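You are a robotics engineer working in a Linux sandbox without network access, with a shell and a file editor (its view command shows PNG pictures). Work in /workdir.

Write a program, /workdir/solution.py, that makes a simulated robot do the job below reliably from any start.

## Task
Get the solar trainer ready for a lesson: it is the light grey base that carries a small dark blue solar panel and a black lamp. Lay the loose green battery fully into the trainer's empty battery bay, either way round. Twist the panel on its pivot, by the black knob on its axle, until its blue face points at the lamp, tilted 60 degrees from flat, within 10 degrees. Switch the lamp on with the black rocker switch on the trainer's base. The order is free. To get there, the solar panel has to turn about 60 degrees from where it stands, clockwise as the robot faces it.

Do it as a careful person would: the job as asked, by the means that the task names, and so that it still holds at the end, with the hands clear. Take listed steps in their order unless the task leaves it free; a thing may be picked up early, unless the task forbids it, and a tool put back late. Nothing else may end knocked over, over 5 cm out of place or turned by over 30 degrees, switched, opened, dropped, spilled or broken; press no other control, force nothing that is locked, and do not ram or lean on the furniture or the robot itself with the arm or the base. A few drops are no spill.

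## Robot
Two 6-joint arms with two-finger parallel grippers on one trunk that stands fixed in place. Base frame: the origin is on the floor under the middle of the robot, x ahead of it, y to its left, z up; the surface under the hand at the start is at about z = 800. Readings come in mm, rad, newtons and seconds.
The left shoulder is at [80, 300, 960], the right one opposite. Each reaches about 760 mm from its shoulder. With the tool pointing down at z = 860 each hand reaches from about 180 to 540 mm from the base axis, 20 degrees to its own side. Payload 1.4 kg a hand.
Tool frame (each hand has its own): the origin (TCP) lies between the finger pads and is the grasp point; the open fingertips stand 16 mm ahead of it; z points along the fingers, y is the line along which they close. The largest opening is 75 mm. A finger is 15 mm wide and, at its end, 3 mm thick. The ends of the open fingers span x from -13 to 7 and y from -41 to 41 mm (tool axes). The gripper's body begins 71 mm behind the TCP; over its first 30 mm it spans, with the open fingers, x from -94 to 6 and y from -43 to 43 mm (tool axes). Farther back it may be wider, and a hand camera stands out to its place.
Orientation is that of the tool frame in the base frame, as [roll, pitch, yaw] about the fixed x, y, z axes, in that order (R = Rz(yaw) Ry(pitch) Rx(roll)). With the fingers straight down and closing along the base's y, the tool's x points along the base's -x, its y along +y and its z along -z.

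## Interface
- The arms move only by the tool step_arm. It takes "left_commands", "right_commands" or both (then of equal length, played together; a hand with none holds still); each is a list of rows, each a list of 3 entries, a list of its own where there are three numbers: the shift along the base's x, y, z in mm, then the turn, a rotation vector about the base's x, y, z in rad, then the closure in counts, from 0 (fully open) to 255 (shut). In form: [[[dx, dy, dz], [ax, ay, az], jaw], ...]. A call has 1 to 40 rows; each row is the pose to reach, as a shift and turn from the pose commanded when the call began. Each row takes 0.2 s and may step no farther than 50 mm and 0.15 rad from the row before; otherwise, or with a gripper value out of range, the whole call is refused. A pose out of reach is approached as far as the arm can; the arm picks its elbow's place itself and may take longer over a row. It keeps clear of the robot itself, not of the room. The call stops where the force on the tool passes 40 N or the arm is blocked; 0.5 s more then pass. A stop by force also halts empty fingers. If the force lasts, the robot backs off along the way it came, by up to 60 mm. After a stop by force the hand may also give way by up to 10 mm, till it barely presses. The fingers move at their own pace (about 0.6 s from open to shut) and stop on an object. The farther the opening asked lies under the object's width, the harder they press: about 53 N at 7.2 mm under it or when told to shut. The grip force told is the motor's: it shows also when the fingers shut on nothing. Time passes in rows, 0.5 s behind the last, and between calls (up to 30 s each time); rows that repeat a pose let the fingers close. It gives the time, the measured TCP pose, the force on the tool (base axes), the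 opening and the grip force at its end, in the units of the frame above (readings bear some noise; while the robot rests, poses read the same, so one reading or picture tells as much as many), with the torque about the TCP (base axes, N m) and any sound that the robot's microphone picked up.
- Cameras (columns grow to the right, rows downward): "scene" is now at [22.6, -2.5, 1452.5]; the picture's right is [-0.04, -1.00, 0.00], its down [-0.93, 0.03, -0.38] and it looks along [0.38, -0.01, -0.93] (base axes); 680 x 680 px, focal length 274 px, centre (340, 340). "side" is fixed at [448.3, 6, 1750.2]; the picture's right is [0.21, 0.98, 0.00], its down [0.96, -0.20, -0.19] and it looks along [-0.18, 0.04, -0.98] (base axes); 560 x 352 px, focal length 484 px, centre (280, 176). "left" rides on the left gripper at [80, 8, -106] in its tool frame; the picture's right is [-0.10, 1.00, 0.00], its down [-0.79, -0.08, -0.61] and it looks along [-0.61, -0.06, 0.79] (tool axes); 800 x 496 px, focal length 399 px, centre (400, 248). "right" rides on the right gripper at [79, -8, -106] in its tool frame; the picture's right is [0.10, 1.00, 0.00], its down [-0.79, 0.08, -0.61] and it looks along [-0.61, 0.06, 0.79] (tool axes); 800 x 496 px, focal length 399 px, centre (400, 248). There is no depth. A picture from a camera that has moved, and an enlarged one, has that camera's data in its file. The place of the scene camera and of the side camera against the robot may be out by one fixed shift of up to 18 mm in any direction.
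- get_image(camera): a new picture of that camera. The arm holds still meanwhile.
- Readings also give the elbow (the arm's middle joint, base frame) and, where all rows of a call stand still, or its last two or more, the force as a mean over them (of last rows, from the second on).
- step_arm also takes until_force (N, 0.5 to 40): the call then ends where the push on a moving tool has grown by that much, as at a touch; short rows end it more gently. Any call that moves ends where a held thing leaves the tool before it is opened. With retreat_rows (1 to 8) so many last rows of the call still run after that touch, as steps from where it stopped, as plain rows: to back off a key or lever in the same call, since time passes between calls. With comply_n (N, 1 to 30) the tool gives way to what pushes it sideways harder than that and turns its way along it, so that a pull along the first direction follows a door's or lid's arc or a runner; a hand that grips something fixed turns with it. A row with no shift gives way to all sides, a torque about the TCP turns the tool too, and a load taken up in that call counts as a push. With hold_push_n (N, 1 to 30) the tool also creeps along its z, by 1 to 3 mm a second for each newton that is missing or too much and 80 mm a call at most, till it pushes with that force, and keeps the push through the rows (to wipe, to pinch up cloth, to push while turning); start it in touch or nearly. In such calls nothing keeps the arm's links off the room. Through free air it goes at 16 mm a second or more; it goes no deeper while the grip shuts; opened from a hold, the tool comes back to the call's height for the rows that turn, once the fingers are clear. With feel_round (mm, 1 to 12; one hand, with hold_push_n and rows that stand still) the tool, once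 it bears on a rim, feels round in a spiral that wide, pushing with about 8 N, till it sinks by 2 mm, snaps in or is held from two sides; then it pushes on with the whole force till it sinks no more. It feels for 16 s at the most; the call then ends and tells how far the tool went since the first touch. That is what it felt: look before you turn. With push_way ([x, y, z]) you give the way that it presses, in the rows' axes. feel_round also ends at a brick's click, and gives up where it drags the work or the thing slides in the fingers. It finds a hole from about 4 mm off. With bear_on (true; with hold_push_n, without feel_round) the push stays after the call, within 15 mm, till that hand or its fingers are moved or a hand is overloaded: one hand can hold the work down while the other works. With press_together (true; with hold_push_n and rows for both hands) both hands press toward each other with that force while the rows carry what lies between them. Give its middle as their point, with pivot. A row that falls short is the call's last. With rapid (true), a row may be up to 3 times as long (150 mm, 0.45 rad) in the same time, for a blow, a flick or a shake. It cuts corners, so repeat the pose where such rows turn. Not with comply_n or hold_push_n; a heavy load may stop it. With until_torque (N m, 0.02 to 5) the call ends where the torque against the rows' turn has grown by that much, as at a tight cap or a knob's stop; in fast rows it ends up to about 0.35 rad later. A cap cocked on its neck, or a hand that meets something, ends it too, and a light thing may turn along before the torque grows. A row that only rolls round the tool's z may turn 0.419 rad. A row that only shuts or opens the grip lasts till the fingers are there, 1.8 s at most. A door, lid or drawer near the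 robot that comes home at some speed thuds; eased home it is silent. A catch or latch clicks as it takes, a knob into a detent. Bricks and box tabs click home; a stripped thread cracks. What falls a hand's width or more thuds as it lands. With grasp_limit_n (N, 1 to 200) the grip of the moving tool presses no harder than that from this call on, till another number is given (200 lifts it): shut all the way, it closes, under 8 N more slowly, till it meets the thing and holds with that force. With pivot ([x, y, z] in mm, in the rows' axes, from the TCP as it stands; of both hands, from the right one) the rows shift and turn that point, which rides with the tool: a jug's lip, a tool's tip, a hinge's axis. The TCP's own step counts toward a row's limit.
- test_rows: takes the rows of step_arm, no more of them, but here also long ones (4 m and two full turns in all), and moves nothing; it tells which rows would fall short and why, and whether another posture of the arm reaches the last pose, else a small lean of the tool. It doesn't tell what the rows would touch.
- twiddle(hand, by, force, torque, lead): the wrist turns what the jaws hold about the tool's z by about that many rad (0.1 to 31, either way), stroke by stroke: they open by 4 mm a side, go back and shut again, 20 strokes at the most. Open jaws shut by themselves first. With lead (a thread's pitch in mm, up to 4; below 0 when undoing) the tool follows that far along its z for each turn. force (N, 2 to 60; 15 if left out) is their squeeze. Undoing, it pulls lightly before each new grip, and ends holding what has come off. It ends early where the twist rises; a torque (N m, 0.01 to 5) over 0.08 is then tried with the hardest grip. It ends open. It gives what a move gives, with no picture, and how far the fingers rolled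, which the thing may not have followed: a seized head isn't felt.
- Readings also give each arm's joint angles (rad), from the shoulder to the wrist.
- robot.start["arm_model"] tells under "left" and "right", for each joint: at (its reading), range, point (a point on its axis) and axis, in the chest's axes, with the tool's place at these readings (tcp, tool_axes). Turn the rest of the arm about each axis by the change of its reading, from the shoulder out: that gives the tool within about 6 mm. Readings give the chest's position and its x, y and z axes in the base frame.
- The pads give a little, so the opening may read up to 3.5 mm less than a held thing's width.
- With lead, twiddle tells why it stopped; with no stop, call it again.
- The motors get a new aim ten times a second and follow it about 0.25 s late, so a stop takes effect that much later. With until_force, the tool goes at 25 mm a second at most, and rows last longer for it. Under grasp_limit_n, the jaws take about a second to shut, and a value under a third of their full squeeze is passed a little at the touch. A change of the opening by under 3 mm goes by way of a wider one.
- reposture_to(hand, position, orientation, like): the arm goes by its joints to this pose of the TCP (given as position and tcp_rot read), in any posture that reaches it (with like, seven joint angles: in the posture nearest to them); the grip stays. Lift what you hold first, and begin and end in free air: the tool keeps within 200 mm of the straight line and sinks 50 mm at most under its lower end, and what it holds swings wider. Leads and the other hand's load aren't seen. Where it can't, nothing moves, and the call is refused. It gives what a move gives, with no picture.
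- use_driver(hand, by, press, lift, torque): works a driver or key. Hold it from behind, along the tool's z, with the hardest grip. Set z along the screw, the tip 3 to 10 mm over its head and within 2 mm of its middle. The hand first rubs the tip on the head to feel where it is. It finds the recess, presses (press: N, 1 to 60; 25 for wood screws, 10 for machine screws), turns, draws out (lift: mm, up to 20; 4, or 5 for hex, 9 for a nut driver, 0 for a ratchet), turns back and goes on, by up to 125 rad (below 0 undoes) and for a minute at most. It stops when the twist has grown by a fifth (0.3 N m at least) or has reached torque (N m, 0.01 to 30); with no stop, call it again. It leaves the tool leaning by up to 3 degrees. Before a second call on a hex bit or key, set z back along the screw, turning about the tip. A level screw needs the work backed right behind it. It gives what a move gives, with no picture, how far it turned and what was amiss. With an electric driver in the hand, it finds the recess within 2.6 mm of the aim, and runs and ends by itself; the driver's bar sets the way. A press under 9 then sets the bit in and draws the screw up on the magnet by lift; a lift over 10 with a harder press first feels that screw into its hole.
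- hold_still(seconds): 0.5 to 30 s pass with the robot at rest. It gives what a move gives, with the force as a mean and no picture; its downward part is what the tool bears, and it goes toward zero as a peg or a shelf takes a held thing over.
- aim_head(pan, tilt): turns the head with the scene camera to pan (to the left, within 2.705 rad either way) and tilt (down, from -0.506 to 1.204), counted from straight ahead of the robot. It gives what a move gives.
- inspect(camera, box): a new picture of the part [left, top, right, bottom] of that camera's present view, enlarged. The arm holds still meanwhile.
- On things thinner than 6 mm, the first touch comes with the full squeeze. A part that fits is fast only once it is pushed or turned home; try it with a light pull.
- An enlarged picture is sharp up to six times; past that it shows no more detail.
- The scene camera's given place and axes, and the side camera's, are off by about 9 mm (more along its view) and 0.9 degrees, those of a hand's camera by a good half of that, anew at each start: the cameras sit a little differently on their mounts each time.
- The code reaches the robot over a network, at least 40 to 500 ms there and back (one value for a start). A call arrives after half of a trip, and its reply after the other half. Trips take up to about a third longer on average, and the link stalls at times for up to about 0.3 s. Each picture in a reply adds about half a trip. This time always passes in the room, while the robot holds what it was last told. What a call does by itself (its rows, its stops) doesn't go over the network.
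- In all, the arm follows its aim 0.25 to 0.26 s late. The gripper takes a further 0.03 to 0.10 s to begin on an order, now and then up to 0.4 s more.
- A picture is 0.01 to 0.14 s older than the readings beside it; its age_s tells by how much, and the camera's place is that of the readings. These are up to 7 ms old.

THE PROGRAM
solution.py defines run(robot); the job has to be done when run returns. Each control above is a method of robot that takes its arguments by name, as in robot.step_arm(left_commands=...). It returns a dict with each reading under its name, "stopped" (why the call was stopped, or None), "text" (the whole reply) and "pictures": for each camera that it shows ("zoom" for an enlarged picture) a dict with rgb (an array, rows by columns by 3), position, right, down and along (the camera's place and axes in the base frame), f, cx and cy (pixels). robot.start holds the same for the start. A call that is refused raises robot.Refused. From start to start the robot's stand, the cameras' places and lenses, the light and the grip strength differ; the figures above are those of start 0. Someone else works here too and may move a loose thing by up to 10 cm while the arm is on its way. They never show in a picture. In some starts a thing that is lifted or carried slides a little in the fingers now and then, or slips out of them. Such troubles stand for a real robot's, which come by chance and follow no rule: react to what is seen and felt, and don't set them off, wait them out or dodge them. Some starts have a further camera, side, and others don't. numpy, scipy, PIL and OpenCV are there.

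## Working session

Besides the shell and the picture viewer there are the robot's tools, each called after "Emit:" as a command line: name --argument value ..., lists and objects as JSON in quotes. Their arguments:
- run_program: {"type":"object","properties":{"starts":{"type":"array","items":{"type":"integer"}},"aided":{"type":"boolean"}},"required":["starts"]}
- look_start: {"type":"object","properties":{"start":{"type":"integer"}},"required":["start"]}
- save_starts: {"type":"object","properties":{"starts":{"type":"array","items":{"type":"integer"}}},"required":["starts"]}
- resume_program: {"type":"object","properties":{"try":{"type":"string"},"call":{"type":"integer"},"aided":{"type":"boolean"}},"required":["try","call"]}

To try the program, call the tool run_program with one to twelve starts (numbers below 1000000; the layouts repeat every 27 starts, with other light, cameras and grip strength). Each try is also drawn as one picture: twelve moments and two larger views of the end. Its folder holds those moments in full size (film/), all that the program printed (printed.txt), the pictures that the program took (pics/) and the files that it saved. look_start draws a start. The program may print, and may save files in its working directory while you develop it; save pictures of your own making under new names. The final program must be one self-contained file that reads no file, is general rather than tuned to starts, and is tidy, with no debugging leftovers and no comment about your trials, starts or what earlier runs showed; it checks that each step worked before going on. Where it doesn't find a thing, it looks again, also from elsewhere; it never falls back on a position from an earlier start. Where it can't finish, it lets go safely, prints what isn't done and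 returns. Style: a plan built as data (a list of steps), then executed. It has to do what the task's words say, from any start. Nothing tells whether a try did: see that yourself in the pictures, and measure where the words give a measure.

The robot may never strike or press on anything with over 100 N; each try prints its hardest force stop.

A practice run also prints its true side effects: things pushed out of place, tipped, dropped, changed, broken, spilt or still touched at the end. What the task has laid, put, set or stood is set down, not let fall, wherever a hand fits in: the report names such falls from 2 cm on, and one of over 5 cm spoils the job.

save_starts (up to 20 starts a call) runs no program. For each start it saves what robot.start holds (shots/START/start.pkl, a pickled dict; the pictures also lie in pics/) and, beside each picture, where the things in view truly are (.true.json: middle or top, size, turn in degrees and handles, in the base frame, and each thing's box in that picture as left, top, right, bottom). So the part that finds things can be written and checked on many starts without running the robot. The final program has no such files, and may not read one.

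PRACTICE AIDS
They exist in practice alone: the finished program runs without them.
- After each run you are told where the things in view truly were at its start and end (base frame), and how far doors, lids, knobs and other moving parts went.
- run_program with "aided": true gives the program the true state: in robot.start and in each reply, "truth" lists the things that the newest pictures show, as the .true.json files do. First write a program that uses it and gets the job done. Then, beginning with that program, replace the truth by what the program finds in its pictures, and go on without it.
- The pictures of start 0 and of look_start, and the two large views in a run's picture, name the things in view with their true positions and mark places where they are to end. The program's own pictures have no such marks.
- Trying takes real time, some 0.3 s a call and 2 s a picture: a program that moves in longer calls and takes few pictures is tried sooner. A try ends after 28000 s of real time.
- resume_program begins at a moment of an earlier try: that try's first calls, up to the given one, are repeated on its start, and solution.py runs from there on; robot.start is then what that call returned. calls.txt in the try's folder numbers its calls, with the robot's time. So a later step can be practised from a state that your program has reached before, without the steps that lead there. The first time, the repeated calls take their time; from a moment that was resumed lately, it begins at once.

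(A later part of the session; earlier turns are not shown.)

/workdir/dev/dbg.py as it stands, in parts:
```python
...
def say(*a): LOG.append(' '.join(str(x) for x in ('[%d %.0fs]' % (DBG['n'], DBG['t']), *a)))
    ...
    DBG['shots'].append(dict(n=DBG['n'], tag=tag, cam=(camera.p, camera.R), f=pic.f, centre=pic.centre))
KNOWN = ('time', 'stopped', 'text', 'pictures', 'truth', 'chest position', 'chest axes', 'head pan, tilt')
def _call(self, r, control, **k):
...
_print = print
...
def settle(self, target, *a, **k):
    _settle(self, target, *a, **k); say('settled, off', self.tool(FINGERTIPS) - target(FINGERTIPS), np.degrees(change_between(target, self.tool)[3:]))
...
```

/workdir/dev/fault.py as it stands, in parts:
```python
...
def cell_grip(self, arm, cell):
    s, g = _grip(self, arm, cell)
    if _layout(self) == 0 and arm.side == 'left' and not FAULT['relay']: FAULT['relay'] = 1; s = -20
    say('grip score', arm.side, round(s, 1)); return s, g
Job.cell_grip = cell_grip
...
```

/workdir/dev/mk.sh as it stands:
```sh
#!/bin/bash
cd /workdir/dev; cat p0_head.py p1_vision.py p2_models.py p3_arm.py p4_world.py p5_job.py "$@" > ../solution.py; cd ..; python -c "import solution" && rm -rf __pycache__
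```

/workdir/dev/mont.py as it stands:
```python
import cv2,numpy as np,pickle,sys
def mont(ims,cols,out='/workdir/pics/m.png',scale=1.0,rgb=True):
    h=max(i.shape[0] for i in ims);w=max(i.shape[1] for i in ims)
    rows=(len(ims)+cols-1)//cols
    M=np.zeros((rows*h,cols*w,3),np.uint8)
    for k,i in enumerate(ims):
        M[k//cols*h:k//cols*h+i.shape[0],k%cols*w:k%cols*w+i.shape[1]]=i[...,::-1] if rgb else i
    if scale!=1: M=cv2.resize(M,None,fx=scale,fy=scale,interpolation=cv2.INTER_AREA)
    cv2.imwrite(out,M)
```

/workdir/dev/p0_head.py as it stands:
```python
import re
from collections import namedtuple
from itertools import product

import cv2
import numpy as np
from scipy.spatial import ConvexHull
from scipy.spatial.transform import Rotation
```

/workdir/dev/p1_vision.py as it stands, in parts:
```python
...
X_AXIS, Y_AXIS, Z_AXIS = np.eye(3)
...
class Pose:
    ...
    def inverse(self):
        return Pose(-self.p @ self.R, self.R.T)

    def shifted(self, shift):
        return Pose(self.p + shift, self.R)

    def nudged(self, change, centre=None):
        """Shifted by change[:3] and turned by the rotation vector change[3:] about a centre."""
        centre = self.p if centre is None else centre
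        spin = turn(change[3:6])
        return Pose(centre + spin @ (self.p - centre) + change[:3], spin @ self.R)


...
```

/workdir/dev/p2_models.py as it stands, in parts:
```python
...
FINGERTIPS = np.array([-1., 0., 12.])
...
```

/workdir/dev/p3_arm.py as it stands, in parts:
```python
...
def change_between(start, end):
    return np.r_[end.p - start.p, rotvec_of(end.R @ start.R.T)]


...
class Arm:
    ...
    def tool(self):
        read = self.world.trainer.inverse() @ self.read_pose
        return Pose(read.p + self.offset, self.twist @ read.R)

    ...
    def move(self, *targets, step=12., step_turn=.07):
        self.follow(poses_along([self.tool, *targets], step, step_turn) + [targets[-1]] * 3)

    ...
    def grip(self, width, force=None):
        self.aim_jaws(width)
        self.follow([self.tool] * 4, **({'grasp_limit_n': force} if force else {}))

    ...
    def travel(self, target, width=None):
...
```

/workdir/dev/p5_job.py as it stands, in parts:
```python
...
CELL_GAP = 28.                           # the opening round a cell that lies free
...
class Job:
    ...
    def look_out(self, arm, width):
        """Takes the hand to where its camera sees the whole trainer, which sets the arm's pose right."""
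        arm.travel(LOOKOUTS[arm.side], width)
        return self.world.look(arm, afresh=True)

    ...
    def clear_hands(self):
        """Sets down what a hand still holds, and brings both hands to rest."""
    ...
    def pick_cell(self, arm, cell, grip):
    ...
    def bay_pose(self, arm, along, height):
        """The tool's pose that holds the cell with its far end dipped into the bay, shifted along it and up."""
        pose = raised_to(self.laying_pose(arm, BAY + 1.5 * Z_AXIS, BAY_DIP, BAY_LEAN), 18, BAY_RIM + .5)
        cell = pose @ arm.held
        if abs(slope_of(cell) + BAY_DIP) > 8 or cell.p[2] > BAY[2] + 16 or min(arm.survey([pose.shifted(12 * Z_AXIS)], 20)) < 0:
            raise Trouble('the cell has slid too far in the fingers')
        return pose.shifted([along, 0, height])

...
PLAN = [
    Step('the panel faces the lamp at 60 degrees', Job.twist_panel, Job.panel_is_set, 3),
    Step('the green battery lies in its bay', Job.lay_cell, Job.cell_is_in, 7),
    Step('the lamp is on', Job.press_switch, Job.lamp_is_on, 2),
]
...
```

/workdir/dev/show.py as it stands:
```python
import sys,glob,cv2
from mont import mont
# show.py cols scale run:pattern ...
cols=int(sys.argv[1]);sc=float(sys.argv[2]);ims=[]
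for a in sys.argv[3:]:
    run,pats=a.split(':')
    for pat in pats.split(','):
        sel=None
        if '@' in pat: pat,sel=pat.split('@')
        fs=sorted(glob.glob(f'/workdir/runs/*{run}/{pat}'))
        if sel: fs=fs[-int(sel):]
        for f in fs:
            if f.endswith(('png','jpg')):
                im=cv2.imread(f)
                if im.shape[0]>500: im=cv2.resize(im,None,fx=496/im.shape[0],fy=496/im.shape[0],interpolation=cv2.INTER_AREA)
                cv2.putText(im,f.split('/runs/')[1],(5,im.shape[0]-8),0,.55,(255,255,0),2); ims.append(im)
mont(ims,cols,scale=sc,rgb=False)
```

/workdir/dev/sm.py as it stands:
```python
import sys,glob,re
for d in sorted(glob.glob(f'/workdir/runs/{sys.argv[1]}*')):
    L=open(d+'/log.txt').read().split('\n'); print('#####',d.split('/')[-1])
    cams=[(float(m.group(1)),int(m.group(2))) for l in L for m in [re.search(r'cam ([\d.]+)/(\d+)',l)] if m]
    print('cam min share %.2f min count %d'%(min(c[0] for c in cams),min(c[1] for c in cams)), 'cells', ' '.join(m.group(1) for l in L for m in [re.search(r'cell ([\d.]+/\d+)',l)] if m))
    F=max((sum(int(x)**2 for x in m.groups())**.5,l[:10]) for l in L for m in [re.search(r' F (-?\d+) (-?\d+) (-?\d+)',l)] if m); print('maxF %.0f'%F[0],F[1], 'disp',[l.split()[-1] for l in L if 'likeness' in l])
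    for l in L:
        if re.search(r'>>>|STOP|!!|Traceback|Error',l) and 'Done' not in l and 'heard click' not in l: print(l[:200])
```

Emit:
run_program --starts '[12,6,13,14,15,16,17,18]' --aided true

```text
start 12: the program ran to its end; ended at 210 s after 120 calls; force stops 0; side effects: none; picture: runs/013_start12/film.png
truly, at the start (base frame, mm): green cell middle [335.0, -130.0, 807.0], turned -90.0 degrees; solar trainer right cell bay top [415.0, 87.0, 830.0], turned 90.0 degrees; solar panel middle [445.0, 190.0, 882.0], turned to 0.0 degrees (shut 0.0, open 80.0); solar trainer lamp switch middle [489.0, 20.0, 835.0], turned to -7.0 degrees (shut -7.0, open 7.0); distance sensor middle [428.0, 358.0, 811.0], turned 89.0 degrees; servo middle [431.0, 426.0, 825.0], turned 92.0 degrees; rover kit tray middle [440.0, 470.0, 815.0], turned 90.0 degrees; robot wheel middle [492.0, 454.0, 816.0], turned 89.0 degrees; solar trainer middle [450.0, 130.0, 896.0], turned 90.0 degrees; motor driver module middle [418.0, 490.0, 809.0], turned 91.0 degrees; small motor middle [504.0, 514.0, 812.0], turned 90.0 degrees; red cell middle [415.0, 53.0, 837.0], turned -90.0 degrees; small motor middle [503.0, 553.0, 812.0], turned 90.0 degrees; balance pan middle [628.0, -330.0, 893.0], turned 90.0 degrees; lab balance side door middle [630.0, -229.0, 992.0], slid to 0.0 (shut 0.0, open 108.0); purple cell middle [767.0, 124.0, 837.0], turned -90.0 degrees
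truly, at the end (base frame, mm): green cell middle [415.0, 85.0, 837.0], turned -90.0 degrees; solar trainer right cell bay top [415.0, 87.0, 830.0], turned 90.0 degrees; solar panel middle [445.0, 190.0, 882.0], turned to 59.5 degrees (shut 0.0, open 80.0); solar trainer lamp switch middle [489.0, 20.0, 835.0], turned to 7.0 degrees (shut -7.0, open 7.0); distance sensor middle [428.0, 358.0, 811.0], turned 89.0 degrees; servo middle [431.0, 426.0, 825.0], turned 92.0 degrees; rover kit tray middle [440.0, 470.0, 815.0], turned 90.0 degrees; robot wheel middle [492.0, 454.0, 816.0], turned 89.0 degrees; solar trainer middle [450.0, 130.0, 896.0], turned 90.0 degrees; red cell middle [415.0, 53.0, 837.0], turned -90.0 degrees; balance pan middle [628.0, -330.0, 893.0], turned 90.0 degrees; lab balance side door middle [630.0, -229.0, 992.0], slid to 0.0 (shut 0.0, open 108.0)
truly, parts that move: solar panel turns from 0 (shut) to 80 (open) degrees: 0 at the start, 0 to 59.5 on the way, 59.5 at the end; solar trainer lamp switch turns from -7 (shut) to 7 (open) degrees: -7 at the start, -7 to 7 on the way, 7 at the end; lab balance side door slides from 0 (shut) to 108 (open) mm: 0 at the start, 0 to 0 on the way, 0 at the end; dynamo crank turns from 0 (shut) to 360 (open) degrees: 0 at the start, 0 to 0 on the way, 0 at the end; lab balance tare button slides from 0 (shut) to 2 (open) mm: -0 at the start, -0 to -0 on the way, -0 at the end; logic trainer a switch turns from -7 (shut) to 7 (open) degrees: -7 at the start, -7 to -7 on the way, -7 at the end
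Done: the panel faces the lamp at 60 degrees; the green battery lies in its bay; the lamp is on

start 6: the program ran to its end; ended at 187 s after 110 calls; force stops 0; side effects: none; picture: runs/013_start6/film.png
truly, at the start (base frame, mm): green cell middle [335.0, -130.0, 807.0], turned -90.0 degrees; solar trainer right cell bay top [415.0, 87.0, 830.0], turned 90.0 degrees; solar panel middle [445.0, 190.0, 882.0], turned to 0.0 degrees (shut 0.0, open 80.0); solar trainer lamp switch middle [489.0, 20.0, 835.0], turned to -7.0 degrees (shut -7.0, open 7.0); distance sensor middle [428.0, 358.0, 811.0], turned 89.0 degrees; servo middle [431.0, 426.0, 825.0], turned 92.0 degrees; rover kit tray middle [440.0, 470.0, 815.0], turned 90.0 degrees; robot wheel middle [492.0, 454.0, 816.0], turned 89.0 degrees; solar trainer middle [450.0, 130.0, 896.0], turned 90.0 degrees; motor driver module middle [418.0, 490.0, 809.0], turned 91.0 degrees; small motor middle [504.0, 514.0, 812.0], turned 90.0 degrees; red cell middle [415.0, 53.0, 837.0], turned -90.0 degrees; small motor middle [503.0, 553.0, 812.0], turned 90.0 degrees; balance pan middle [628.0, -330.0, 893.0], turned 90.0 degrees; lab balance side door middle [630.0, -229.0, 992.0], slid to 0.0 (shut 0.0, open 108.0); purple cell middle [767.0, 124.0, 837.0], turned -90.0 degrees
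truly, at the end (base frame, mm): green cell middle [416.0, 87.0, 837.0], turned -90.0 degrees; solar trainer right cell bay top [415.0, 87.0, 830.0], turned 90.0 degrees; solar panel middle [445.0, 190.0, 882.0], turned to 59.3 degrees (shut 0.0, open 80.0); solar trainer lamp switch middle [489.0, 20.0, 835.0], turned to 7.0 degrees (shut -7.0, open 7.0); distance sensor middle [428.0, 358.0, 811.0], turned 89.0 degrees; servo middle [431.0, 426.0, 825.0], turned 92.0 degrees; motor driver module middle [418.0, 490.0, 809.0], turned 91.0 degrees; rover kit tray middle [440.0, 470.0, 815.0], turned 90.0 degrees; robot wheel middle [492.0, 454.0, 816.0], turned 89.0 degrees; solar trainer middle [450.0, 130.0, 896.0], turned 90.0 degrees; red cell middle [415.0, 53.0, 837.0], turned -90.0 degrees; balance pan middle [628.0, -330.0, 893.0], turned 90.0 degrees; lab balance side door middle [630.0, -229.0, 992.0], slid to 0.0 (shut 0.0, open 108.0)
truly, parts that move: solar panel turns from 0 (shut) to 80 (open) degrees: 0 at the start, 0 to 59.3 on the way, 59.3 at the end; solar trainer lamp switch turns from -7 (shut) to 7 (open) degrees: -7 at the start, -7 to 7 on the way, 7 at the end; lab balance side door slides from 0 (shut) to 108 (open) mm: 0 at the start, 0 to 0 on the way, 0 at the end; dynamo crank turns from 0 (shut) to 360 (open) degrees: 0 at the start, 0 to 0 on the way, 0 at the end
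Done: the panel faces the lamp at 60 degrees; the green battery lies in its bay; the lamp is on

start 13: the program ran to its end; ended at 190 s after 115 calls; force stops 0; side effects: none; picture: runs/013_start13/film.png
truly, at the start (base frame, mm): green cell middle [385.0, -80.0, 807.0], turned -90.0 degrees; solar trainer right cell bay top [465.0, 137.0, 830.0], turned 90.0 degrees; solar panel middle [495.0, 240.0, 882.0], turned to 0.0 degrees (shut 0.0, open 80.0); solar trainer lamp switch middle [539.0, 70.0, 835.0], turned to -7.0 degrees (shut -7.0, open 7.0); distance sensor middle [478.0, 408.0, 811.0], turned 89.0 degrees; solar trainer middle [500.0, 180.0, 896.0], turned 90.0 degrees; servo middle [481.0, 476.0, 825.0], turned 92.0 degrees; red cell middle [465.0, 103.0, 837.0], turned -90.0 degrees; rover kit tray middle [490.0, 520.0, 815.0], turned 90.0 degrees; motor driver module middle [468.0, 540.0, 809.0], turned 91.0 degrees; robot wheel middle [542.0, 504.0, 816.0], turned 89.0 degrees; small motor middle [554.0, 564.0, 812.0], turned 90.0 degrees; balance pan middle [679.0, -280.0, 893.0], turned 90.0 degrees; lab balance side door middle [680.0, -179.0, 992.0], slid to 0.0 (shut 0.0, open 108.0); purple cell middle [817.0, 174.0, 837.0], turned -90.0 degrees
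truly, at the end (base frame, mm): green cell middle [466.0, 135.0, 837.0], turned -90.0 degrees; solar trainer right cell bay top [465.0, 137.0, 830.0], turned 90.0 degrees; solar panel middle [495.0, 240.0, 882.0], turned to 60.7 degrees (shut 0.0, open 80.0); solar trainer lamp switch middle [539.0, 70.0, 835.0], turned to 7.0 degrees (shut -7.0, open 7.0); distance sensor middle [478.0, 408.0, 811.0], turned 89.0 degrees; servo middle [481.0, 476.0, 825.0], turned 92.0 degrees; solar trainer middle [500.0, 180.0, 896.0], turned 90.0 degrees; rover kit tray middle [490.0, 520.0, 815.0], turned 90.0 degrees; red cell middle [465.0, 103.0, 837.0], turned -90.0 degrees; robot wheel middle [542.0, 504.0, 816.0], turned 89.0 degrees; small motor middle [554.0, 564.0, 812.0], turned 90.0 degrees; balance pan middle [679.0, -280.0, 893.0], turned 90.0 degrees
truly, parts that move: solar panel turns from 0 (shut) to 80 (open) degrees: 0 at the start, 0 to 60.7 on the way, 60.7 at the end; solar trainer lamp switch turns from -7 (shut) to 7 (open) degrees: -7 at the start, -7 to 7 on the way, 7 at the end; lab balance side door slides from 0 (shut) to 108 (open) mm: 0 at the start, 0 to 0 on the way, 0 at the end; dynamo crank turns from 0 (shut) to 360 (open) degrees: 0 at the start, 0 to 0 on the way, 0 at the end; logic trainer power switch turns from -7 (shut) to 7 (open) degrees: -7 at the start, -7 to -7 on the way, -7 at the end; logic trainer a switch turns from -7 (shut) to 7 (open) degrees: -7 at the start, -7 to -7 on the way, -7 at the end
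Done: the panel faces the lamp at 60 degrees; the green battery lies in its bay; the lamp is on

start 14: the program ran to its end; ended at 198 s after 113 calls; force stops 0; side effects: none; picture: runs/013_start14/film.png
truly, at the start (base frame, mm): green cell middle [385.0, -130.0, 807.0], turned -90.0 degrees; solar trainer right cell bay top [465.0, 87.0, 830.0], turned 90.0 degrees; solar panel middle [495.0, 190.0, 882.0], turned to 0.0 degrees (shut 0.0, open 80.0); solar trainer lamp switch middle [539.0, 20.0, 835.0], turned to -7.0 degrees (shut -7.0, open 7.0); distance sensor middle [478.0, 358.0, 811.0], turned 89.0 degrees; servo middle [481.0, 426.0, 825.0], turned 92.0 degrees; rover kit tray middle [490.0, 470.0, 815.0], turned 90.0 degrees; motor driver module middle [468.0, 490.0, 809.0], turned 91.0 degrees; solar trainer middle [500.0, 130.0, 896.0], turned 90.0 degrees; robot wheel middle [542.0, 454.0, 816.0], turned 89.0 degrees; red cell middle [465.0, 53.0, 837.0], turned -90.0 degrees; small motor middle [554.0, 514.0, 812.0], turned 90.0 degrees; small motor middle [553.0, 553.0, 812.0], turned 90.0 degrees; lab balance side door middle [680.0, -229.0, 992.0], slid to 0.0 (shut 0.0, open 108.0)
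truly, at the end (base frame, mm): green cell middle [466.0, 87.0, 837.0], turned -90.0 degrees; solar trainer right cell bay top [465.0, 87.0, 830.0], turned 90.0 degrees; solar panel middle [495.0, 190.0, 882.0], turned to 62.3 degrees (shut 0.0, open 80.0); solar trainer lamp switch middle [539.0, 20.0, 835.0], turned to 6.9 degrees (shut -7.0, open 7.0); distance sensor middle [478.0, 358.0, 811.0], turned 89.0 degrees; servo middle [481.0, 426.0, 825.0], turned 92.0 degrees; motor driver module middle [468.0, 490.0, 809.0], turned 91.0 degrees; rover kit tray middle [490.0, 470.0, 815.0], turned 90.0 degrees; robot wheel middle [542.0, 454.0, 816.0], turned 89.0 degrees; small motor middle [554.0, 514.0, 812.0], turned 90.0 degrees; solar trainer middle [500.0, 130.0, 896.0], turned 90.0 degrees; small motor middle [553.0, 553.0, 812.0], turned 90.0 degrees; red cell middle [465.0, 53.0, 837.0], turned -90.0 degrees; balance pan middle [679.0, -330.0, 893.0], turned 90.0 degrees; lab balance side door middle [680.0, -229.0, 992.0], slid to 0.0 (shut 0.0, open 108.0)
truly, parts that move: solar panel turns from 0 (shut) to 80 (open) degrees: 0 at the start, 0 to 62.3 on the way, 62.3 at the end; solar trainer lamp switch turns from -7 (shut) to 7 (open) degrees: -7 at the start, -7 to 7 on the way, 6.9 at the end; lab balance side door slides from 0 (shut) to 108 (open) mm: 0 at the start, 0 to 0 on the way, 0 at the end; dynamo crank turns from 0 (shut) to 360 (open) degrees: 0 at the start, 0 to 0 on the way, 0 at the end
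Done: the panel faces the lamp at 60 degrees; the green battery lies in its bay; the lamp is on

start 15: the program ran to its end; ended at 176 s after 117 calls; force stops 0; side effects: none; picture: runs/013_start15/film.png
truly, at the start (base frame, mm): green cell middle [385.0, -80.0, 807.0], turned -90.0 degrees; solar trainer right cell bay top [465.0, 137.0, 830.0], turned 90.0 degrees; solar panel middle [495.0, 240.0, 882.0], turned to 0.0 degrees (shut 0.0, open 80.0); solar trainer lamp switch middle [539.0, 70.0, 835.0], turned to -7.0 degrees (shut -7.0, open 7.0); distance sensor middle [478.0, 408.0, 811.0], turned 89.0 degrees; solar trainer middle [500.0, 180.0, 896.0], turned 90.0 degrees; servo middle [481.0, 476.0, 825.0], turned 92.0 degrees; red cell middle [465.0, 103.0, 837.0], turned -90.0 degrees; rover kit tray middle [490.0, 520.0, 815.0], turned 90.0 degrees; motor driver module middle [468.0, 540.0, 809.0], turned 91.0 degrees; robot wheel middle [542.0, 504.0, 816.0], turned 89.0 degrees; small motor middle [554.0, 564.0, 812.0], turned 90.0 degrees; small motor middle [553.0, 603.0, 812.0], turned 90.0 degrees; lab balance side door middle [680.0, -179.0, 992.0], slid to 0.0 (shut 0.0, open 108.0); purple cell middle [817.0, 174.0, 837.0], turned -90.0 degrees
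truly, at the end (base frame, mm): green cell middle [466.0, 135.0, 837.0], turned -90.0 degrees; solar trainer right cell bay top [465.0, 137.0, 830.0], turned 90.0 degrees; solar panel middle [495.0, 240.0, 882.0], turned to 59.7 degrees (shut 0.0, open 80.0); solar trainer lamp switch middle [539.0, 70.0, 835.0], turned to 6.9 degrees (shut -7.0, open 7.0); distance sensor middle [478.0, 408.0, 811.0], turned 89.0 degrees; servo middle [481.0, 476.0, 825.0], turned 92.0 degrees; rover kit tray middle [490.0, 520.0, 815.0], turned 90.0 degrees; solar trainer middle [500.0, 180.0, 896.0], turned 90.0 degrees; red cell middle [465.0, 103.0, 837.0], turned -90.0 degrees; robot wheel middle [542.0, 504.0, 816.0], turned 89.0 degrees; small motor middle [554.0, 564.0, 812.0], turned 90.0 degrees; small motor middle [553.0, 603.0, 812.0], turned 90.0 degrees
truly, parts that move: solar panel turns from 0 (shut) to 80 (open) degrees: 0 at the start, 0 to 59.7 on the way, 59.7 at the end; solar trainer lamp switch turns from -7 (shut) to 7 (open) degrees: -7 at the start, -7 to 7 on the way, 6.9 at the end; lab balance side door slides from 0 (shut) to 108 (open) mm: 0 at the start, 0 to 0 on the way, 0 at the end; dynamo crank turns from 0 (shut) to 360 (open) degrees: 0 at the start, 0 to 0 on the way, 0 at the end; logic trainer power switch turns from -7 (shut) to 7 (open) degrees: -7 at the start, -7 to -7 on the way, -7 at the end
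Done: the panel faces the lamp at 60 degrees; the green battery lies in its bay; the lamp is on

start 16: the program ran to its end; ended at 182 s after 117 calls; force stops 0; side effects: none; picture: runs/013_start16/film.png
truly, at the start (base frame, mm): green cell middle [385.0, -130.0, 807.0], turned -90.0 degrees; solar trainer right cell bay top [465.0, 87.0, 830.0], turned 90.0 degrees; solar panel middle [495.0, 190.0, 882.0], turned to 0.0 degrees (shut 0.0, open 80.0); solar trainer lamp switch middle [539.0, 20.0, 835.0], turned to -7.0 degrees (shut -7.0, open 7.0); distance sensor middle [478.0, 358.0, 811.0], turned 89.0 degrees; servo middle [481.0, 426.0, 825.0], turned 92.0 degrees; rover kit tray middle [490.0, 470.0, 815.0], turned 90.0 degrees; solar trainer middle [500.0, 130.0, 896.0], turned 90.0 degrees; motor driver module middle [468.0, 490.0, 809.0], turned 91.0 degrees; robot wheel middle [542.0, 454.0, 816.0], turned 89.0 degrees; red cell middle [465.0, 53.0, 837.0], turned -90.0 degrees; small motor middle [554.0, 514.0, 812.0], turned 90.0 degrees; small motor middle [553.0, 553.0, 812.0], turned 90.0 degrees; balance pan middle [679.0, -330.0, 893.0], turned 90.0 degrees; lab balance side door middle [680.0, -229.0, 992.0], slid to 0.0 (shut 0.0, open 108.0)
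truly, at the end (base frame, mm): green cell middle [466.0, 85.0, 837.0], turned -90.0 degrees; solar trainer right cell bay top [465.0, 87.0, 830.0], turned 90.0 degrees; solar panel middle [495.0, 190.0, 882.0], turned to 60.5 degrees (shut 0.0, open 80.0); solar trainer lamp switch middle [539.0, 20.0, 835.0], turned to 7.0 degrees (shut -7.0, open 7.0); distance sensor middle [478.0, 358.0, 811.0], turned 89.0 degrees; servo middle [481.0, 426.0, 825.0], turned 92.0 degrees; motor driver module middle [468.0, 490.0, 809.0], turned 91.0 degrees; rover kit tray middle [490.0, 470.0, 815.0], turned 90.0 degrees; robot wheel middle [542.0, 454.0, 816.0], turned 89.0 degrees; small motor middle [554.0, 514.0, 812.0], turned 90.0 degrees; solar trainer middle [500.0, 130.0, 896.0], turned 90.0 degrees; small motor middle [553.0, 553.0, 812.0], turned 90.0 degrees; red cell middle [465.0, 53.0, 837.0], turned -90.0 degrees; balance pan middle [679.0, -330.0, 893.0], turned 90.0 degrees
truly, parts that move: solar panel turns from 0 (shut) to 80 (open) degrees: 0 at the start, 0 to 60.5 on the way, 60.5 at the end; solar trainer lamp switch turns from -7 (shut) to 7 (open) degrees: -7 at the start, -7 to 7 on the way, 7 at the end; lab balance side door slides from 0 (shut) to 108 (open) mm: 0 at the start, 0 to 0 on the way, 0 at the end; dynamo crank turns from 0 (shut) to 360 (open) degrees: 0 at the start, 0 to 0 on the way, 0 at the end; lab balance tare button slides from 0 (shut) to 2 (open) mm: -0 at the start, -0 to -0 on the way, -0 at the end
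Done: the panel faces the lamp at 60 degrees; the green battery lies in its bay; the lamp is on

start 17: the program ran to its end; ended at 178 s after 122 calls; force stops 0; side effects: none; picture: runs/013_start17/film.png
truly, at the start (base frame, mm): green cell middle [385.0, -80.0, 807.0], turned -90.0 degrees; solar trainer right cell bay top [465.0, 137.0, 830.0], turned 90.0 degrees; solar panel middle [495.0, 240.0, 882.0], turned to 0.0 degrees (shut 0.0, open 80.0); solar trainer lamp switch middle [539.0, 70.0, 835.0], turned to -7.0 degrees (shut -7.0, open 7.0); distance sensor middle [478.0, 408.0, 811.0], turned 89.0 degrees; solar trainer middle [500.0, 180.0, 896.0], turned 90.0 degrees; servo middle [481.0, 476.0, 825.0], turned 92.0 degrees; red cell middle [465.0, 103.0, 837.0], turned -90.0 degrees; rover kit tray middle [490.0, 520.0, 815.0], turned 90.0 degrees; robot wheel middle [542.0, 504.0, 816.0], turned 89.0 degrees; motor driver module middle [468.0, 540.0, 809.0], turned 91.0 degrees; small motor middle [554.0, 564.0, 812.0], turned 90.0 degrees; small motor middle [553.0, 603.0, 812.0], turned 90.0 degrees; lab balance side door middle [680.0, -179.0, 992.0], slid to 0.0 (shut 0.0, open 108.0); purple cell middle [817.0, 174.0, 837.0], turned -90.0 degrees; purple cell middle [817.0, 142.0, 837.0], turned -90.0 degrees
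truly, at the end (base frame, mm): green cell middle [463.0, 137.0, 837.0], turned -90.0 degrees; solar trainer right cell bay top [465.0, 137.0, 830.0], turned 90.0 degrees; solar panel middle [495.0, 240.0, 882.0], turned to 60.4 degrees (shut 0.0, open 80.0); solar trainer lamp switch middle [539.0, 70.0, 835.0], turned to 7.0 degrees (shut -7.0, open 7.0); distance sensor middle [478.0, 408.0, 811.0], turned 89.0 degrees; servo middle [481.0, 476.0, 825.0], turned 92.0 degrees; solar trainer middle [500.0, 180.0, 896.0], turned 90.0 degrees; motor driver module middle [468.0, 540.0, 809.0], turned 91.0 degrees; rover kit tray middle [490.0, 520.0, 815.0], turned 90.0 degrees; red cell middle [465.0, 103.0, 837.0], turned -90.0 degrees; robot wheel middle [542.0, 504.0, 816.0], turned 89.0 degrees; small motor middle [554.0, 564.0, 812.0], turned 90.0 degrees; small motor middle [553.0, 603.0, 812.0], turned 90.0 degrees
truly, parts that move: solar panel turns from 0 (shut) to 80 (open) degrees: 0 at the start, 0 to 60.4 on the way, 60.4 at the end; solar trainer lamp switch turns from -7 (shut) to 7 (open) degrees: -7 at the start, -7 to 7 on the way, 7 at the end; lab balance side door slides from 0 (shut) to 108 (open) mm: 0 at the start, 0 to 0 on the way, 0 at the end; dynamo crank turns from 0 (shut) to 360 (open) degrees: 0 at the start, 0 to 0 on the way, 0 at the end; logic trainer a switch turns from -7 (shut) to 7 (open) degrees: -7 at the start, -7 to -7 on the way, -7 at the end
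Done: the panel faces the lamp at 60 degrees; the green battery lies in its bay; the lamp is on

start 18: the program ran to its end; ended at 190 s after 117 calls; force stops 0; side effects: none; picture: runs/013_start18/film.png
truly, at the start (base frame, mm): green cell middle [385.0, -130.0, 807.0], turned -90.0 degrees; solar trainer right cell bay top [465.0, 87.0, 830.0], turned 90.0 degrees; solar panel middle [495.0, 190.0, 882.0], turned to 0.0 degrees (shut 0.0, open 80.0); solar trainer lamp switch middle [539.0, 20.0, 835.0], turned to -7.0 degrees (shut -7.0, open 7.0); distance sensor middle [478.0, 358.0, 811.0], turned 89.0 degrees; servo middle [481.0, 426.0, 825.0], turned 92.0 degrees; rover kit tray middle [490.0, 470.0, 815.0], turned 90.0 degrees; solar trainer middle [500.0, 130.0, 896.0], turned 90.0 degrees; motor driver module middle [468.0, 490.0, 809.0], turned 91.0 degrees; robot wheel middle [542.0, 454.0, 816.0], turned 89.0 degrees; red cell middle [465.0, 53.0, 837.0], turned -90.0 degrees; small motor middle [554.0, 514.0, 812.0], turned 90.0 degrees; small motor middle [553.0, 553.0, 812.0], turned 90.0 degrees; balance pan middle [679.0, -330.0, 893.0], turned 90.0 degrees; lab balance side door middle [680.0, -229.0, 992.0], slid to 0.0 (shut 0.0, open 108.0)
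truly, at the end (base frame, mm): green cell middle [466.0, 89.0, 837.0], turned -90.0 degrees; solar trainer right cell bay top [465.0, 87.0, 830.0], turned 90.0 degrees; solar panel middle [495.0, 190.0, 882.0], turned to 62.8 degrees (shut 0.0, open 80.0); solar trainer lamp switch middle [539.0, 20.0, 835.0], turned to 7.0 degrees (shut -7.0, open 7.0); servo middle [481.0, 426.0, 825.0], turned 92.0 degrees; distance sensor middle [478.0, 358.0, 811.0], turned 89.0 degrees; motor driver module middle [468.0, 490.0, 809.0], turned 91.0 degrees; rover kit tray middle [490.0, 470.0, 815.0], turned 90.0 degrees; robot wheel middle [542.0, 454.0, 816.0], turned 89.0 degrees; small motor middle [554.0, 514.0, 812.0], turned 90.0 degrees; small motor middle [553.0, 553.0, 812.0], turned 90.0 degrees; solar trainer middle [500.0, 130.0, 896.0], turned 90.0 degrees; red cell middle [465.0, 53.0, 837.0], turned -90.0 degrees; balance pan middle [679.0, -330.0, 893.0], turned 90.0 degrees
truly, parts that move: solar panel turns from 0 (shut) to 80 (open) degrees: 0 at the start, 0 to 62.8 on the way, 62.8 at the end; solar trainer lamp switch turns from -7 (shut) to 7 (open) degrees: -7 at the start, -7 to 7 on the way, 7 at the end; lab balance side door slides from 0 (shut) to 108 (open) mm: 0 at the start, 0 to 0 on the way, 0 at the end; dynamo crank turns from 0 (shut) to 360 (open) degrees: 0 at the start, 0 to 0 on the way, 0 at the end; lab balance tare button slides from 0 (shut) to 2 (open) mm: -0 at the start, -0 to -0 on the way, -0 at the end
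Done: the panel faces the lamp at 60 degrees; the green battery lies in its bay; the lamp is on
```

```bash
cd /workdir/dev; python sm.py 013; for d in ../runs/013*; do echo $d; grep -B3 -A5 'grip (48' $d/log.txt | grep -E 'cam|grip|  l ' | cut -c1-110; done | grep -A9 -E 'start1[48]'; for d in ../runs/013*; do grep -E 'cell [0-9./]+ \[ *-3[0-9.]+ +-4[0-9.]+ +3[67]' $d/log.txt | tail -1; done
```

```text
##### 013_start12
cam min share 0.81 min count 152 cells 0.61/86 0.90/128 0.93/130 0.67/93 0.67/91 0.81/55 0.82/56 0.82/55 0.84/58 0.85/57 0.82/55 0.85/58 0.85/58 0.64/89 0.94/133 0.63/88 0.92/131
maxF 8 [13 24s]   disp ['1.000', '0.997', '0.693', '0.692']
##### 013_start13
cam min share 0.53 min count 76 cells 0.52/73 0.95/135 0.96/133 0.94/128 0.78/106 0.88/58 0.82/53 0.80/52 0.87/58 0.84/57 0.87/59 0.85/58 0.61/87 0.96/136 0.63/89 0.96/136
maxF 10 [30 54s]   disp ['1.000', '0.997', '0.673', '0.673']
##### 013_start14
cam min share 0.71 min count 141 cells 0.57/81 0.82/117 0.93/128 0.92/125 0.60/82 0.85/57 0.84/56 0.84/56 0.85/58 0.87/58 0.87/59 0.87/58 0.61/86 0.96/137 0.61/86 0.97/138
maxF 9 [29 54s]   disp ['1.000', '0.995', '0.772', '0.772']
##### 013_start15
cam min share 0.80 min count 131 cells 0.54/76 0.96/135 0.96/133 0.94/128 0.71/96 0.88/58 0.86/57 0.83/55 0.87/59 0.89/59 0.89/59 0.89/59 0.59/84 0.94/133 0.62/88 0.95/135
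maxF 8 [26 41s]   disp ['1.000', '0.996', '0.663', '0.664']
##### 013_start16
cam min share 0.82 min count 149 cells 0.62/88 0.96/137 0.96/132 0.93/126 0.57/78 0.81/55 0.77/53 0.79/53 0.79/53 0.82/55 0.80/55 0.82/56 0.61/87 0.94/134 0.63/89 0.94/133
maxF 8 [29 48s]   disp ['1.000', '0.994', '0.693', '0.693']
##### 013_start17
cam min share 0.81 min count 175 cells 0.46/64 0.95/135 0.96/132 0.94/128 0.69/94 0.85/58 0.81/55 0.85/58 0.84/57 0.85/58 0.87/59 0.85/58 0.87/59 0.61/86 0.87/124 0.61/87 0.92/130
maxF 8 [100 147s] disp ['1.000', '0.997', '0.670', '0.671']
##### 013_start18
cam min share 0.69 min count 93 cells 0.53/75 0.76/108 0.95/129 0.93/126 0.54/73 0.74/52 0.80/56 0.76/53 0.77/54 0.79/55 0.79/55 0.79/55 0.77/54 0.64/89 0.96/135 0.63/88 0.97/136
maxF 8 [40 78s]   disp ['1.000', '0.997', '0.767', '0.767']
##### 013_start6
cam min share 0.78 min count 129 cells 0.59/84 0.92/130 0.93/130 0.94/128 0.67/91 0.84/59 0.85/58 0.82/56 0.86/60 0.87/61 0.87/61 0.87/61 0.63/88 0.96/135 0.64/89 0.96/134
maxF 8 [38 74s]   disp ['1.000', '0.998', '0.689', '0.688']
../runs/013_start14
[29 54s]    l 11 [ 0.  -1.2  0.1] tip [57.2 61.7 75.3] F -8 3 0 w 23.1
[30 54s] cam 0.97/256 [ 1.   0.4 -0.4] [-0.1  0.3 -0.1] panel 58.5
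[31 56s]    l 4 [0. 0. 0.] tip [58.  62.4 74.3] F 0 0 1 w 48.2
[31 56s] grip (48.0,) 48.2 0.0 tip [57.1 62.4 74. ]
[32 58s]    l 6 [-2.1 -3.6 14.1] tip [56.  61.3 84.5] F 2 0 0 w 48.2
[33 61s]    l 7 [-10.6  -5.2  15.2] tip [47.8 56.2 98.6] F 6 -2 0 w 48.2
../runs/013_start15
[28 44s]    l 10 [ 0. -2. -0.] tip [56.7 60.8 78.2] F -1 0 2 w 23.0
[29 44s] cam 1.00/236 [ 0.4 -0.  -1.5] [0.2 0.1 0.1] panel 59.5
--
../runs/013_start18
[29 54s]    l 10 [-0.1 -3.5  0.9] tip [59.2 62.2 81.8] F -4 3 2 w 23.3
[30 54s] cam 0.85/219 [-0.1 -1.4  0.1] [-0.4  0.1 -0.1] panel 59.9
[31 57s]    l 4 [0. 0. 0.] tip [61.5 56.8 80.8] F -2 0 0 w 48.0
[31 57s] grip (48.0,) 48.0 0.0 tip [60.6 56.7 80.4]
[32 59s]    l 5 [-3.9 -0.9  8.1] tip [58.9 56.3 79.4] F 6 -1 1 w 48.0
[33 61s]    l 8 [-8.9  2.1 26.8] tip [ 47.3  58.2 104.5] F 4 -1 0 w 48.0
../runs/013_start6
[27 50s]    l 10 [ 0.  -2.9  0.4] tip [57.1 62.1 79.7] F -6 3 -3 w 23.6
[28 50s] cam 0.99/274 [-0.5 -1.1 -1.7] [-0.2 -0.4 -0.1] panel 59.3
[118 204s] cell 0.92/131 [-34.3 -45.3  37. ] yaw -0.4 tilt 2.4 true [-35. -45.  37.] -90.0 90
[113 186s] cell 0.96/136 [-34.  -45.3  37. ] yaw -0.4 tilt 1.0 true [-34. -45.  37.] -90.0 90
[111 194s] cell 0.97/138 [-34.  -43.5  37. ] yaw -0.2 tilt 1.2 true [-34. -43.  37.] -90.0 90
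[115 173s] cell 0.95/135 [-33.8 -45.2  37. ] yaw -0.2 tilt 0.1 true [-34. -45.  37.] -90.0 90
[115 180s] cell 0.94/133 [-34.1 -45.3  37. ] yaw -0.2 tilt 0.9 true [-34. -45.  37.] -90.0 90
[120 176s] cell 0.92/130 [-36.1 -43.7  37. ] yaw -0.4 tilt 2.6 true [-37. -43.  37.] -90.0 90
[115 188s] cell 0.97/136 [-33.9 -41.4  37. ] yaw -0.4 tilt 1.1 true [-34. -41.  37.] -90.0 90
[108 183s] cell 0.96/134 [-33.9 -43.8  37. ] yaw -0.3 tilt 1.4 true [-34. -43.  37.] -90.0 90
```

View /workdir/runs/013_start18/film.png

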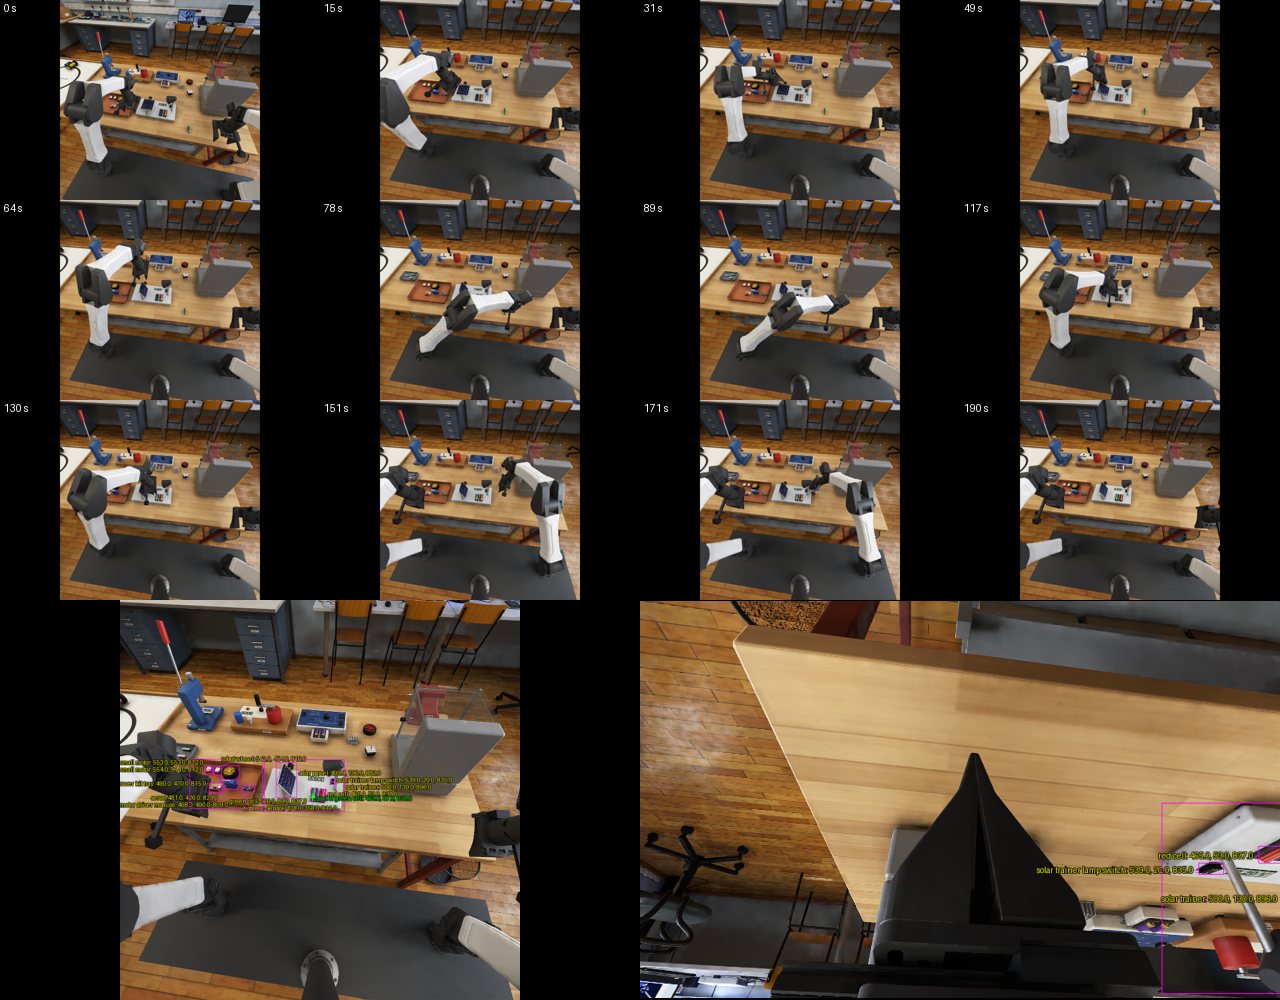

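```bash
cd /workdir/dev; for s in 13 18 14; do grep -E 'cam 0\.[5-7]' ../runs/013_start$s/log.txt; done; sed -n 14,48p ../runs/013_start13/log.txt | cut -c1-120
```

```text
[27 44s] cam 0.53/76 [ 2.   1.4 -2.9] [-0.2 -0.3 -0.4] panel 0.2
[18 33s] cam 0.73/119 [-0.  -1.5  0.4] [ 0.1  0.1 -0. ] panel 0.1
[21 37s] cam 0.72/108 [-0.5 -2.1  0.5] [ 0.  -0.2 -0.2] panel 0.1
[26 44s] cam 0.69/93 [-0.2  1.4  0. ] [ 0.1 -0.   0.2] panel 0.1
[54 99s] cam 0.70/183 [7.  1.9 2.7] [ 0.5 -1.2 -0.2] panel 63.4
[57 104s] cam 0.71/177 [-0.1  0.2 -0.2] [ 0.  -0.1 -0. ] panel 63.4
[54 101s] cam 0.71/187 [-1.9 -1.9  4.4] [-0.3 -0.2  0.1] panel 62.5
[57 106s] cam 0.74/170 [-0.  -0.5  0.4] [-0.1 -0.   0.1] panel 62.5
[71 123s] cam 0.76/271 [-0.8 -1.3  0.3] [ 0.   0.  -0.2] panel 62.5
[11 15s]    l 12 [111.9 -44.5  -5.2] tip [-111.1  129.   149.1] F -5 0 -1 w 48.1
[12 15s] cam 0.96/359 [ 1.1 10.7  6.8] [ 1.5  2.7 -4.8] panel 0.2
[13 24s]    l 35 [165.1 -26.8 -45.2] tip [ 48.2 100.7 114.1] F 2 1 0 w 48.1
[14 24s] cam 0.98/162 [ -2.6 -10.8 -13.5] [-0.6 -3.5  1.7] panel 0.2
[15 26s]    l 7 [  0.1 -11.6 -20.1] tip [51.2 83.8 86.5] F -4 -1 1 w 48.1
[16 28s]    l 5 [0.4 2.6 6.3] tip [50.7 83.9 82.9] F 6 3 -1 w 48.1
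[17 30s]    l 5 [ 0.5 -0.5 11.3] tip [51.  83.7 92.7] F 1 0 -3 w 48.1
[17 30s] settled, off [-0.8 -0.4 -1.1] [-0.1  0.2 -0.1]
[18 30s] cam 0.85/141 [-0.3  1.8 -1.4] [ 0.  -0.2  0.4] panel 0.2
[19 32s]    l 7 [  3.5 -17.9  -4.5] tip [56.1 69.6 89.3] F 7 4 0 w 48.1
[20 34s]    l 4 [-0.7  2.1 -2.3] tip [54.7 69.6 93.2] F -2 1 0 w 48.1
[21 36s]    l 5 [-0.   0.3 -7.4] tip [56.5 70.4 94.3] F -4 -1 2 w 48.1
[21 36s] settled, off [1.3 0.3 7.4] [ 0.1 -0.7 -0.2]
[22 36s] cam 0.92/142 [-0.1  0.   1.2] [-0.   0.1  0. ] panel 0.2
[23 38s]    l 6 [  2.3 -14.3  -8.1] tip [58.2 57.3 77.9] F 5 3 0 w 48.1
[24 40s]    l 4 [-0.   2.4  3. ] tip [57.7 58.  77.5] F 6 4 -1 w 48.1
[25 41s]    l 4 [-0.5 -1.7 -0.7] tip [57.3 57.6 80.5] F 2 1 0 w 48.1
[25 41s] settled, off [-0.8 -0.1 -0.4] [0.2 0.3 0.1]
[26 44s]    l 4 [0. 0. 0.] tip [57.5 57.3 81.6] F -6 -3 0 w 23.6
[26 44s] grip (0,) 23.6 29.6 tip [56.5 57.1 81.6]
[27 44s] cam 0.53/76 [ 2.   1.4 -2.9] [-0.2 -0.3 -0.4] panel 0.2
[28 50s]    l 17 [-0.  -3.6  4.7] tip [63.9 55.9 77.1] F 2 0 -2 w 23.4
[29 50s] cam 0.88/283 [-1.4  3.9  7.4] [ 0.8  2.6 -1.2] panel 41.6
[30 54s]    l 10 [-0.  -2.7  0.8] tip [58.9 59.9 77.6] F -10 0 -3 w 23.5
[31 54s] cam 0.94/282 [0.8 0.1 3.5] [ 0.3  1.1 -0.4] panel 60.6
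[32 56s]    l 4 [0. 0. 0.] tip [52.5 62.7 80.6] F -3 -1 -2 w 47.4
[32 56s] grip (48.0,) 47.4 0.0 tip [51.5 62.7 80.4]
[33 58s]    l 6 [-2.3  3.1 15.3] tip [48.1 64.9 89.5] F -1 -1 -3 w 47.4
[33 58s] settled, off [-2.9  1.4  1. ] [ 0.4  0.7 -0.2]
[34 60s]    l 7 [-1.9  1.3 20.7] tip [ 47.6  65.7 113.2] F 3 0 0 w 47.4
[34 60s] settled, off [0.4 0.3 5.2] [ 0.3 -0.2 -0.2]
[34 60s] == clear_hands
[35 62s]    l 10 [-18.1   4.5  41. ] tip [ 31.5  70.1 155.5] F 6 -1 2 w 47.4
[35 62s] settled, off [0.  0.1 0.5] [-0.6  0.1 -0.8]
[36 67s]    l 20 [-250.   104.3   -1.2] tip [-219.   175.2  159.3] F 2 0 1 w 47.4
```

```bash
cd /workdir/dev; python show.py 3 .66 '013_start13:ov_014*,ov_022*,ov_027*,ov_029*' '013_start18:ov_021*,ov_026*'
```

```text
(no output)
```

View /workdir/pics/m.png

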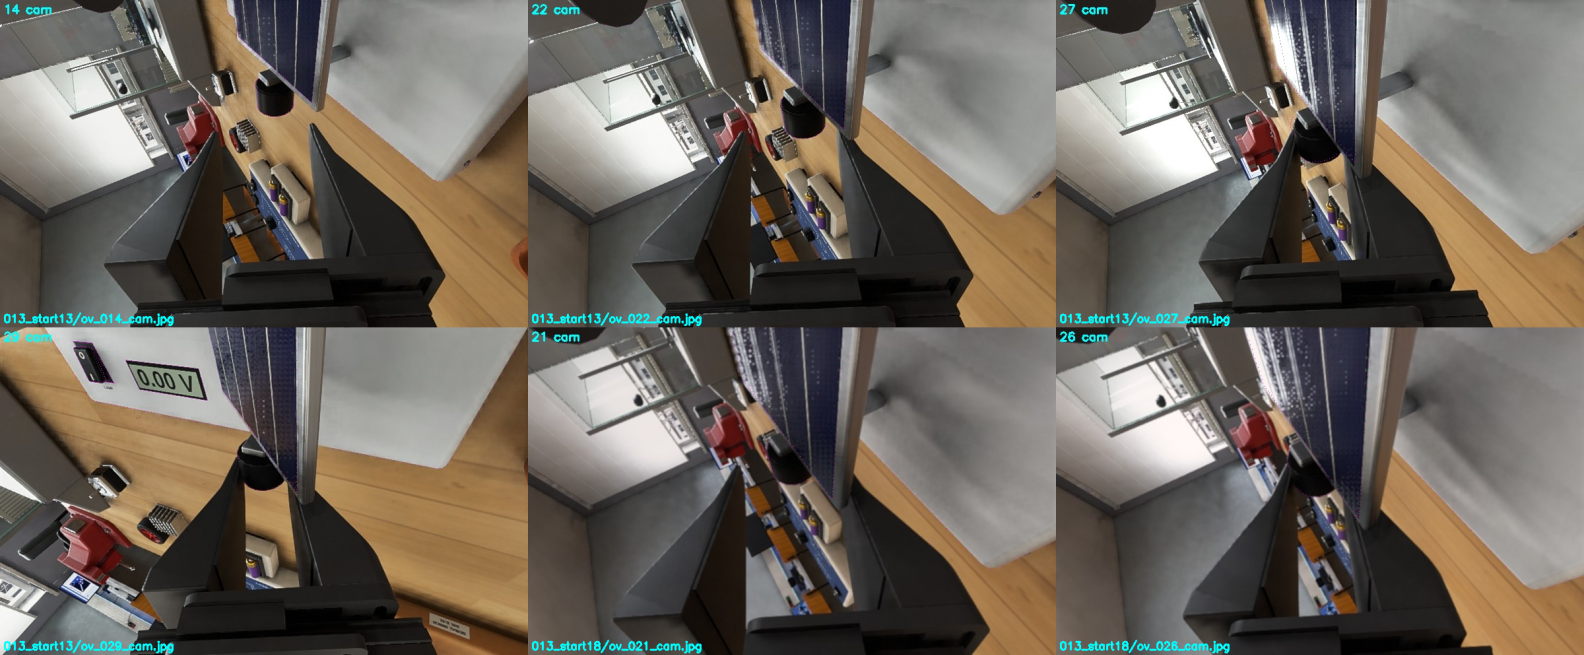

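```bash
cd /workdir/dev; cat > fault2.py <<'EOF'

# ---- forced faults (development only): the cell first goes somewhere else, or is let fall on the way
FAULT = dict(n=0)
def _rng(job): return FAULT.setdefault('rng', np.random.default_rng(int(abs(job.world.robot.start['pictures']['scene']['position'][0] * 1e3 + job.world.robot.start['pictures']['left']['position'][1] * 1e5))))
_grip = Job.cell_grip
def cell_grip(self, arm, cell):
    s, g = _grip(self, arm, cell); say('grip score', arm.side, round(s, 1)); return s, g
Job.cell_grip = cell_grip
_lay = Job.lay_cell
def lay_cell(self):
    FAULT['n'] += 1; rng = _rng(self)
    if FAULT['n'] == 1:
        a, r, yaw = rng.uniform(0, 2 * np.pi), rng.uniform(60, 100), rng.uniform(-50, 50)
        arm = self.right; cell = self.cell; FAULT['old'] = cell
        place = cell.shifted([r * np.cos(a), r * np.sin(a), 0]).nudged([0, 0, 0, 0, 0, np.radians(yaw)])
        if place.p[1] > -190 and place.p[0] > -125: place.p[1] = -190
        if place.p[0] < -190: place.p[0] = -190
        say('FAULT move to', place.p, round(yaw)); _print('FAULT move to', place.p, round(yaw))
        self.look_out(arm, CELL_GAP); self.pick_cell(arm, cell, self.cell_grip(arm, cell)[1])
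        T = place @ arm.held.inverse()
        arm.travel(T.shifted(20 * Z_AXIS)); arm.settle(T.shifted(8 * Z_AXIS)); arm.settle(T.shifted(1 * Z_AXIS)); arm.held = None; arm.grip(CELL_GAP)
        self.clear_hands(); say('FAULT done; stale place is used')
        self.cell = cell
    if FAULT['n'] == 2: self.cell = None
    return _lay(self)
Job.lay_cell = lay_cell
_put = Job.put_cell_in_bay
def put_cell_in_bay(self, arm):
    if 'drop' not in FAULT:
        FAULT['drop'] = u = _rng(self).uniform(.2, 1.25)
        a, b = arm.tool, self.bay_pose(arm, -95, 10)
        arm.travel(a.nudged(change_between(a, b) * u) if u < 1 else b)
        if u > 1: arm.move(self.bay_pose(arm, -95 + (u - 1) * 300, 13))
        say('FAULT drop at', arm.tool(FINGERTIPS)); _print('FAULT drop at', arm.tool(FINGERTIPS))
        arm.grip(20); arm.grip(0, force=30)
    return _put(self, arm)
Job.put_cell_in_bay = put_cell_in_bay
PLAN[1] = PLAN[1]._replace(do=Job.lay_cell)
EOF
grep -n "PLAN" dbg.py; ./mk.sh dbg.py fault2.py
```

```text
(no output)
```

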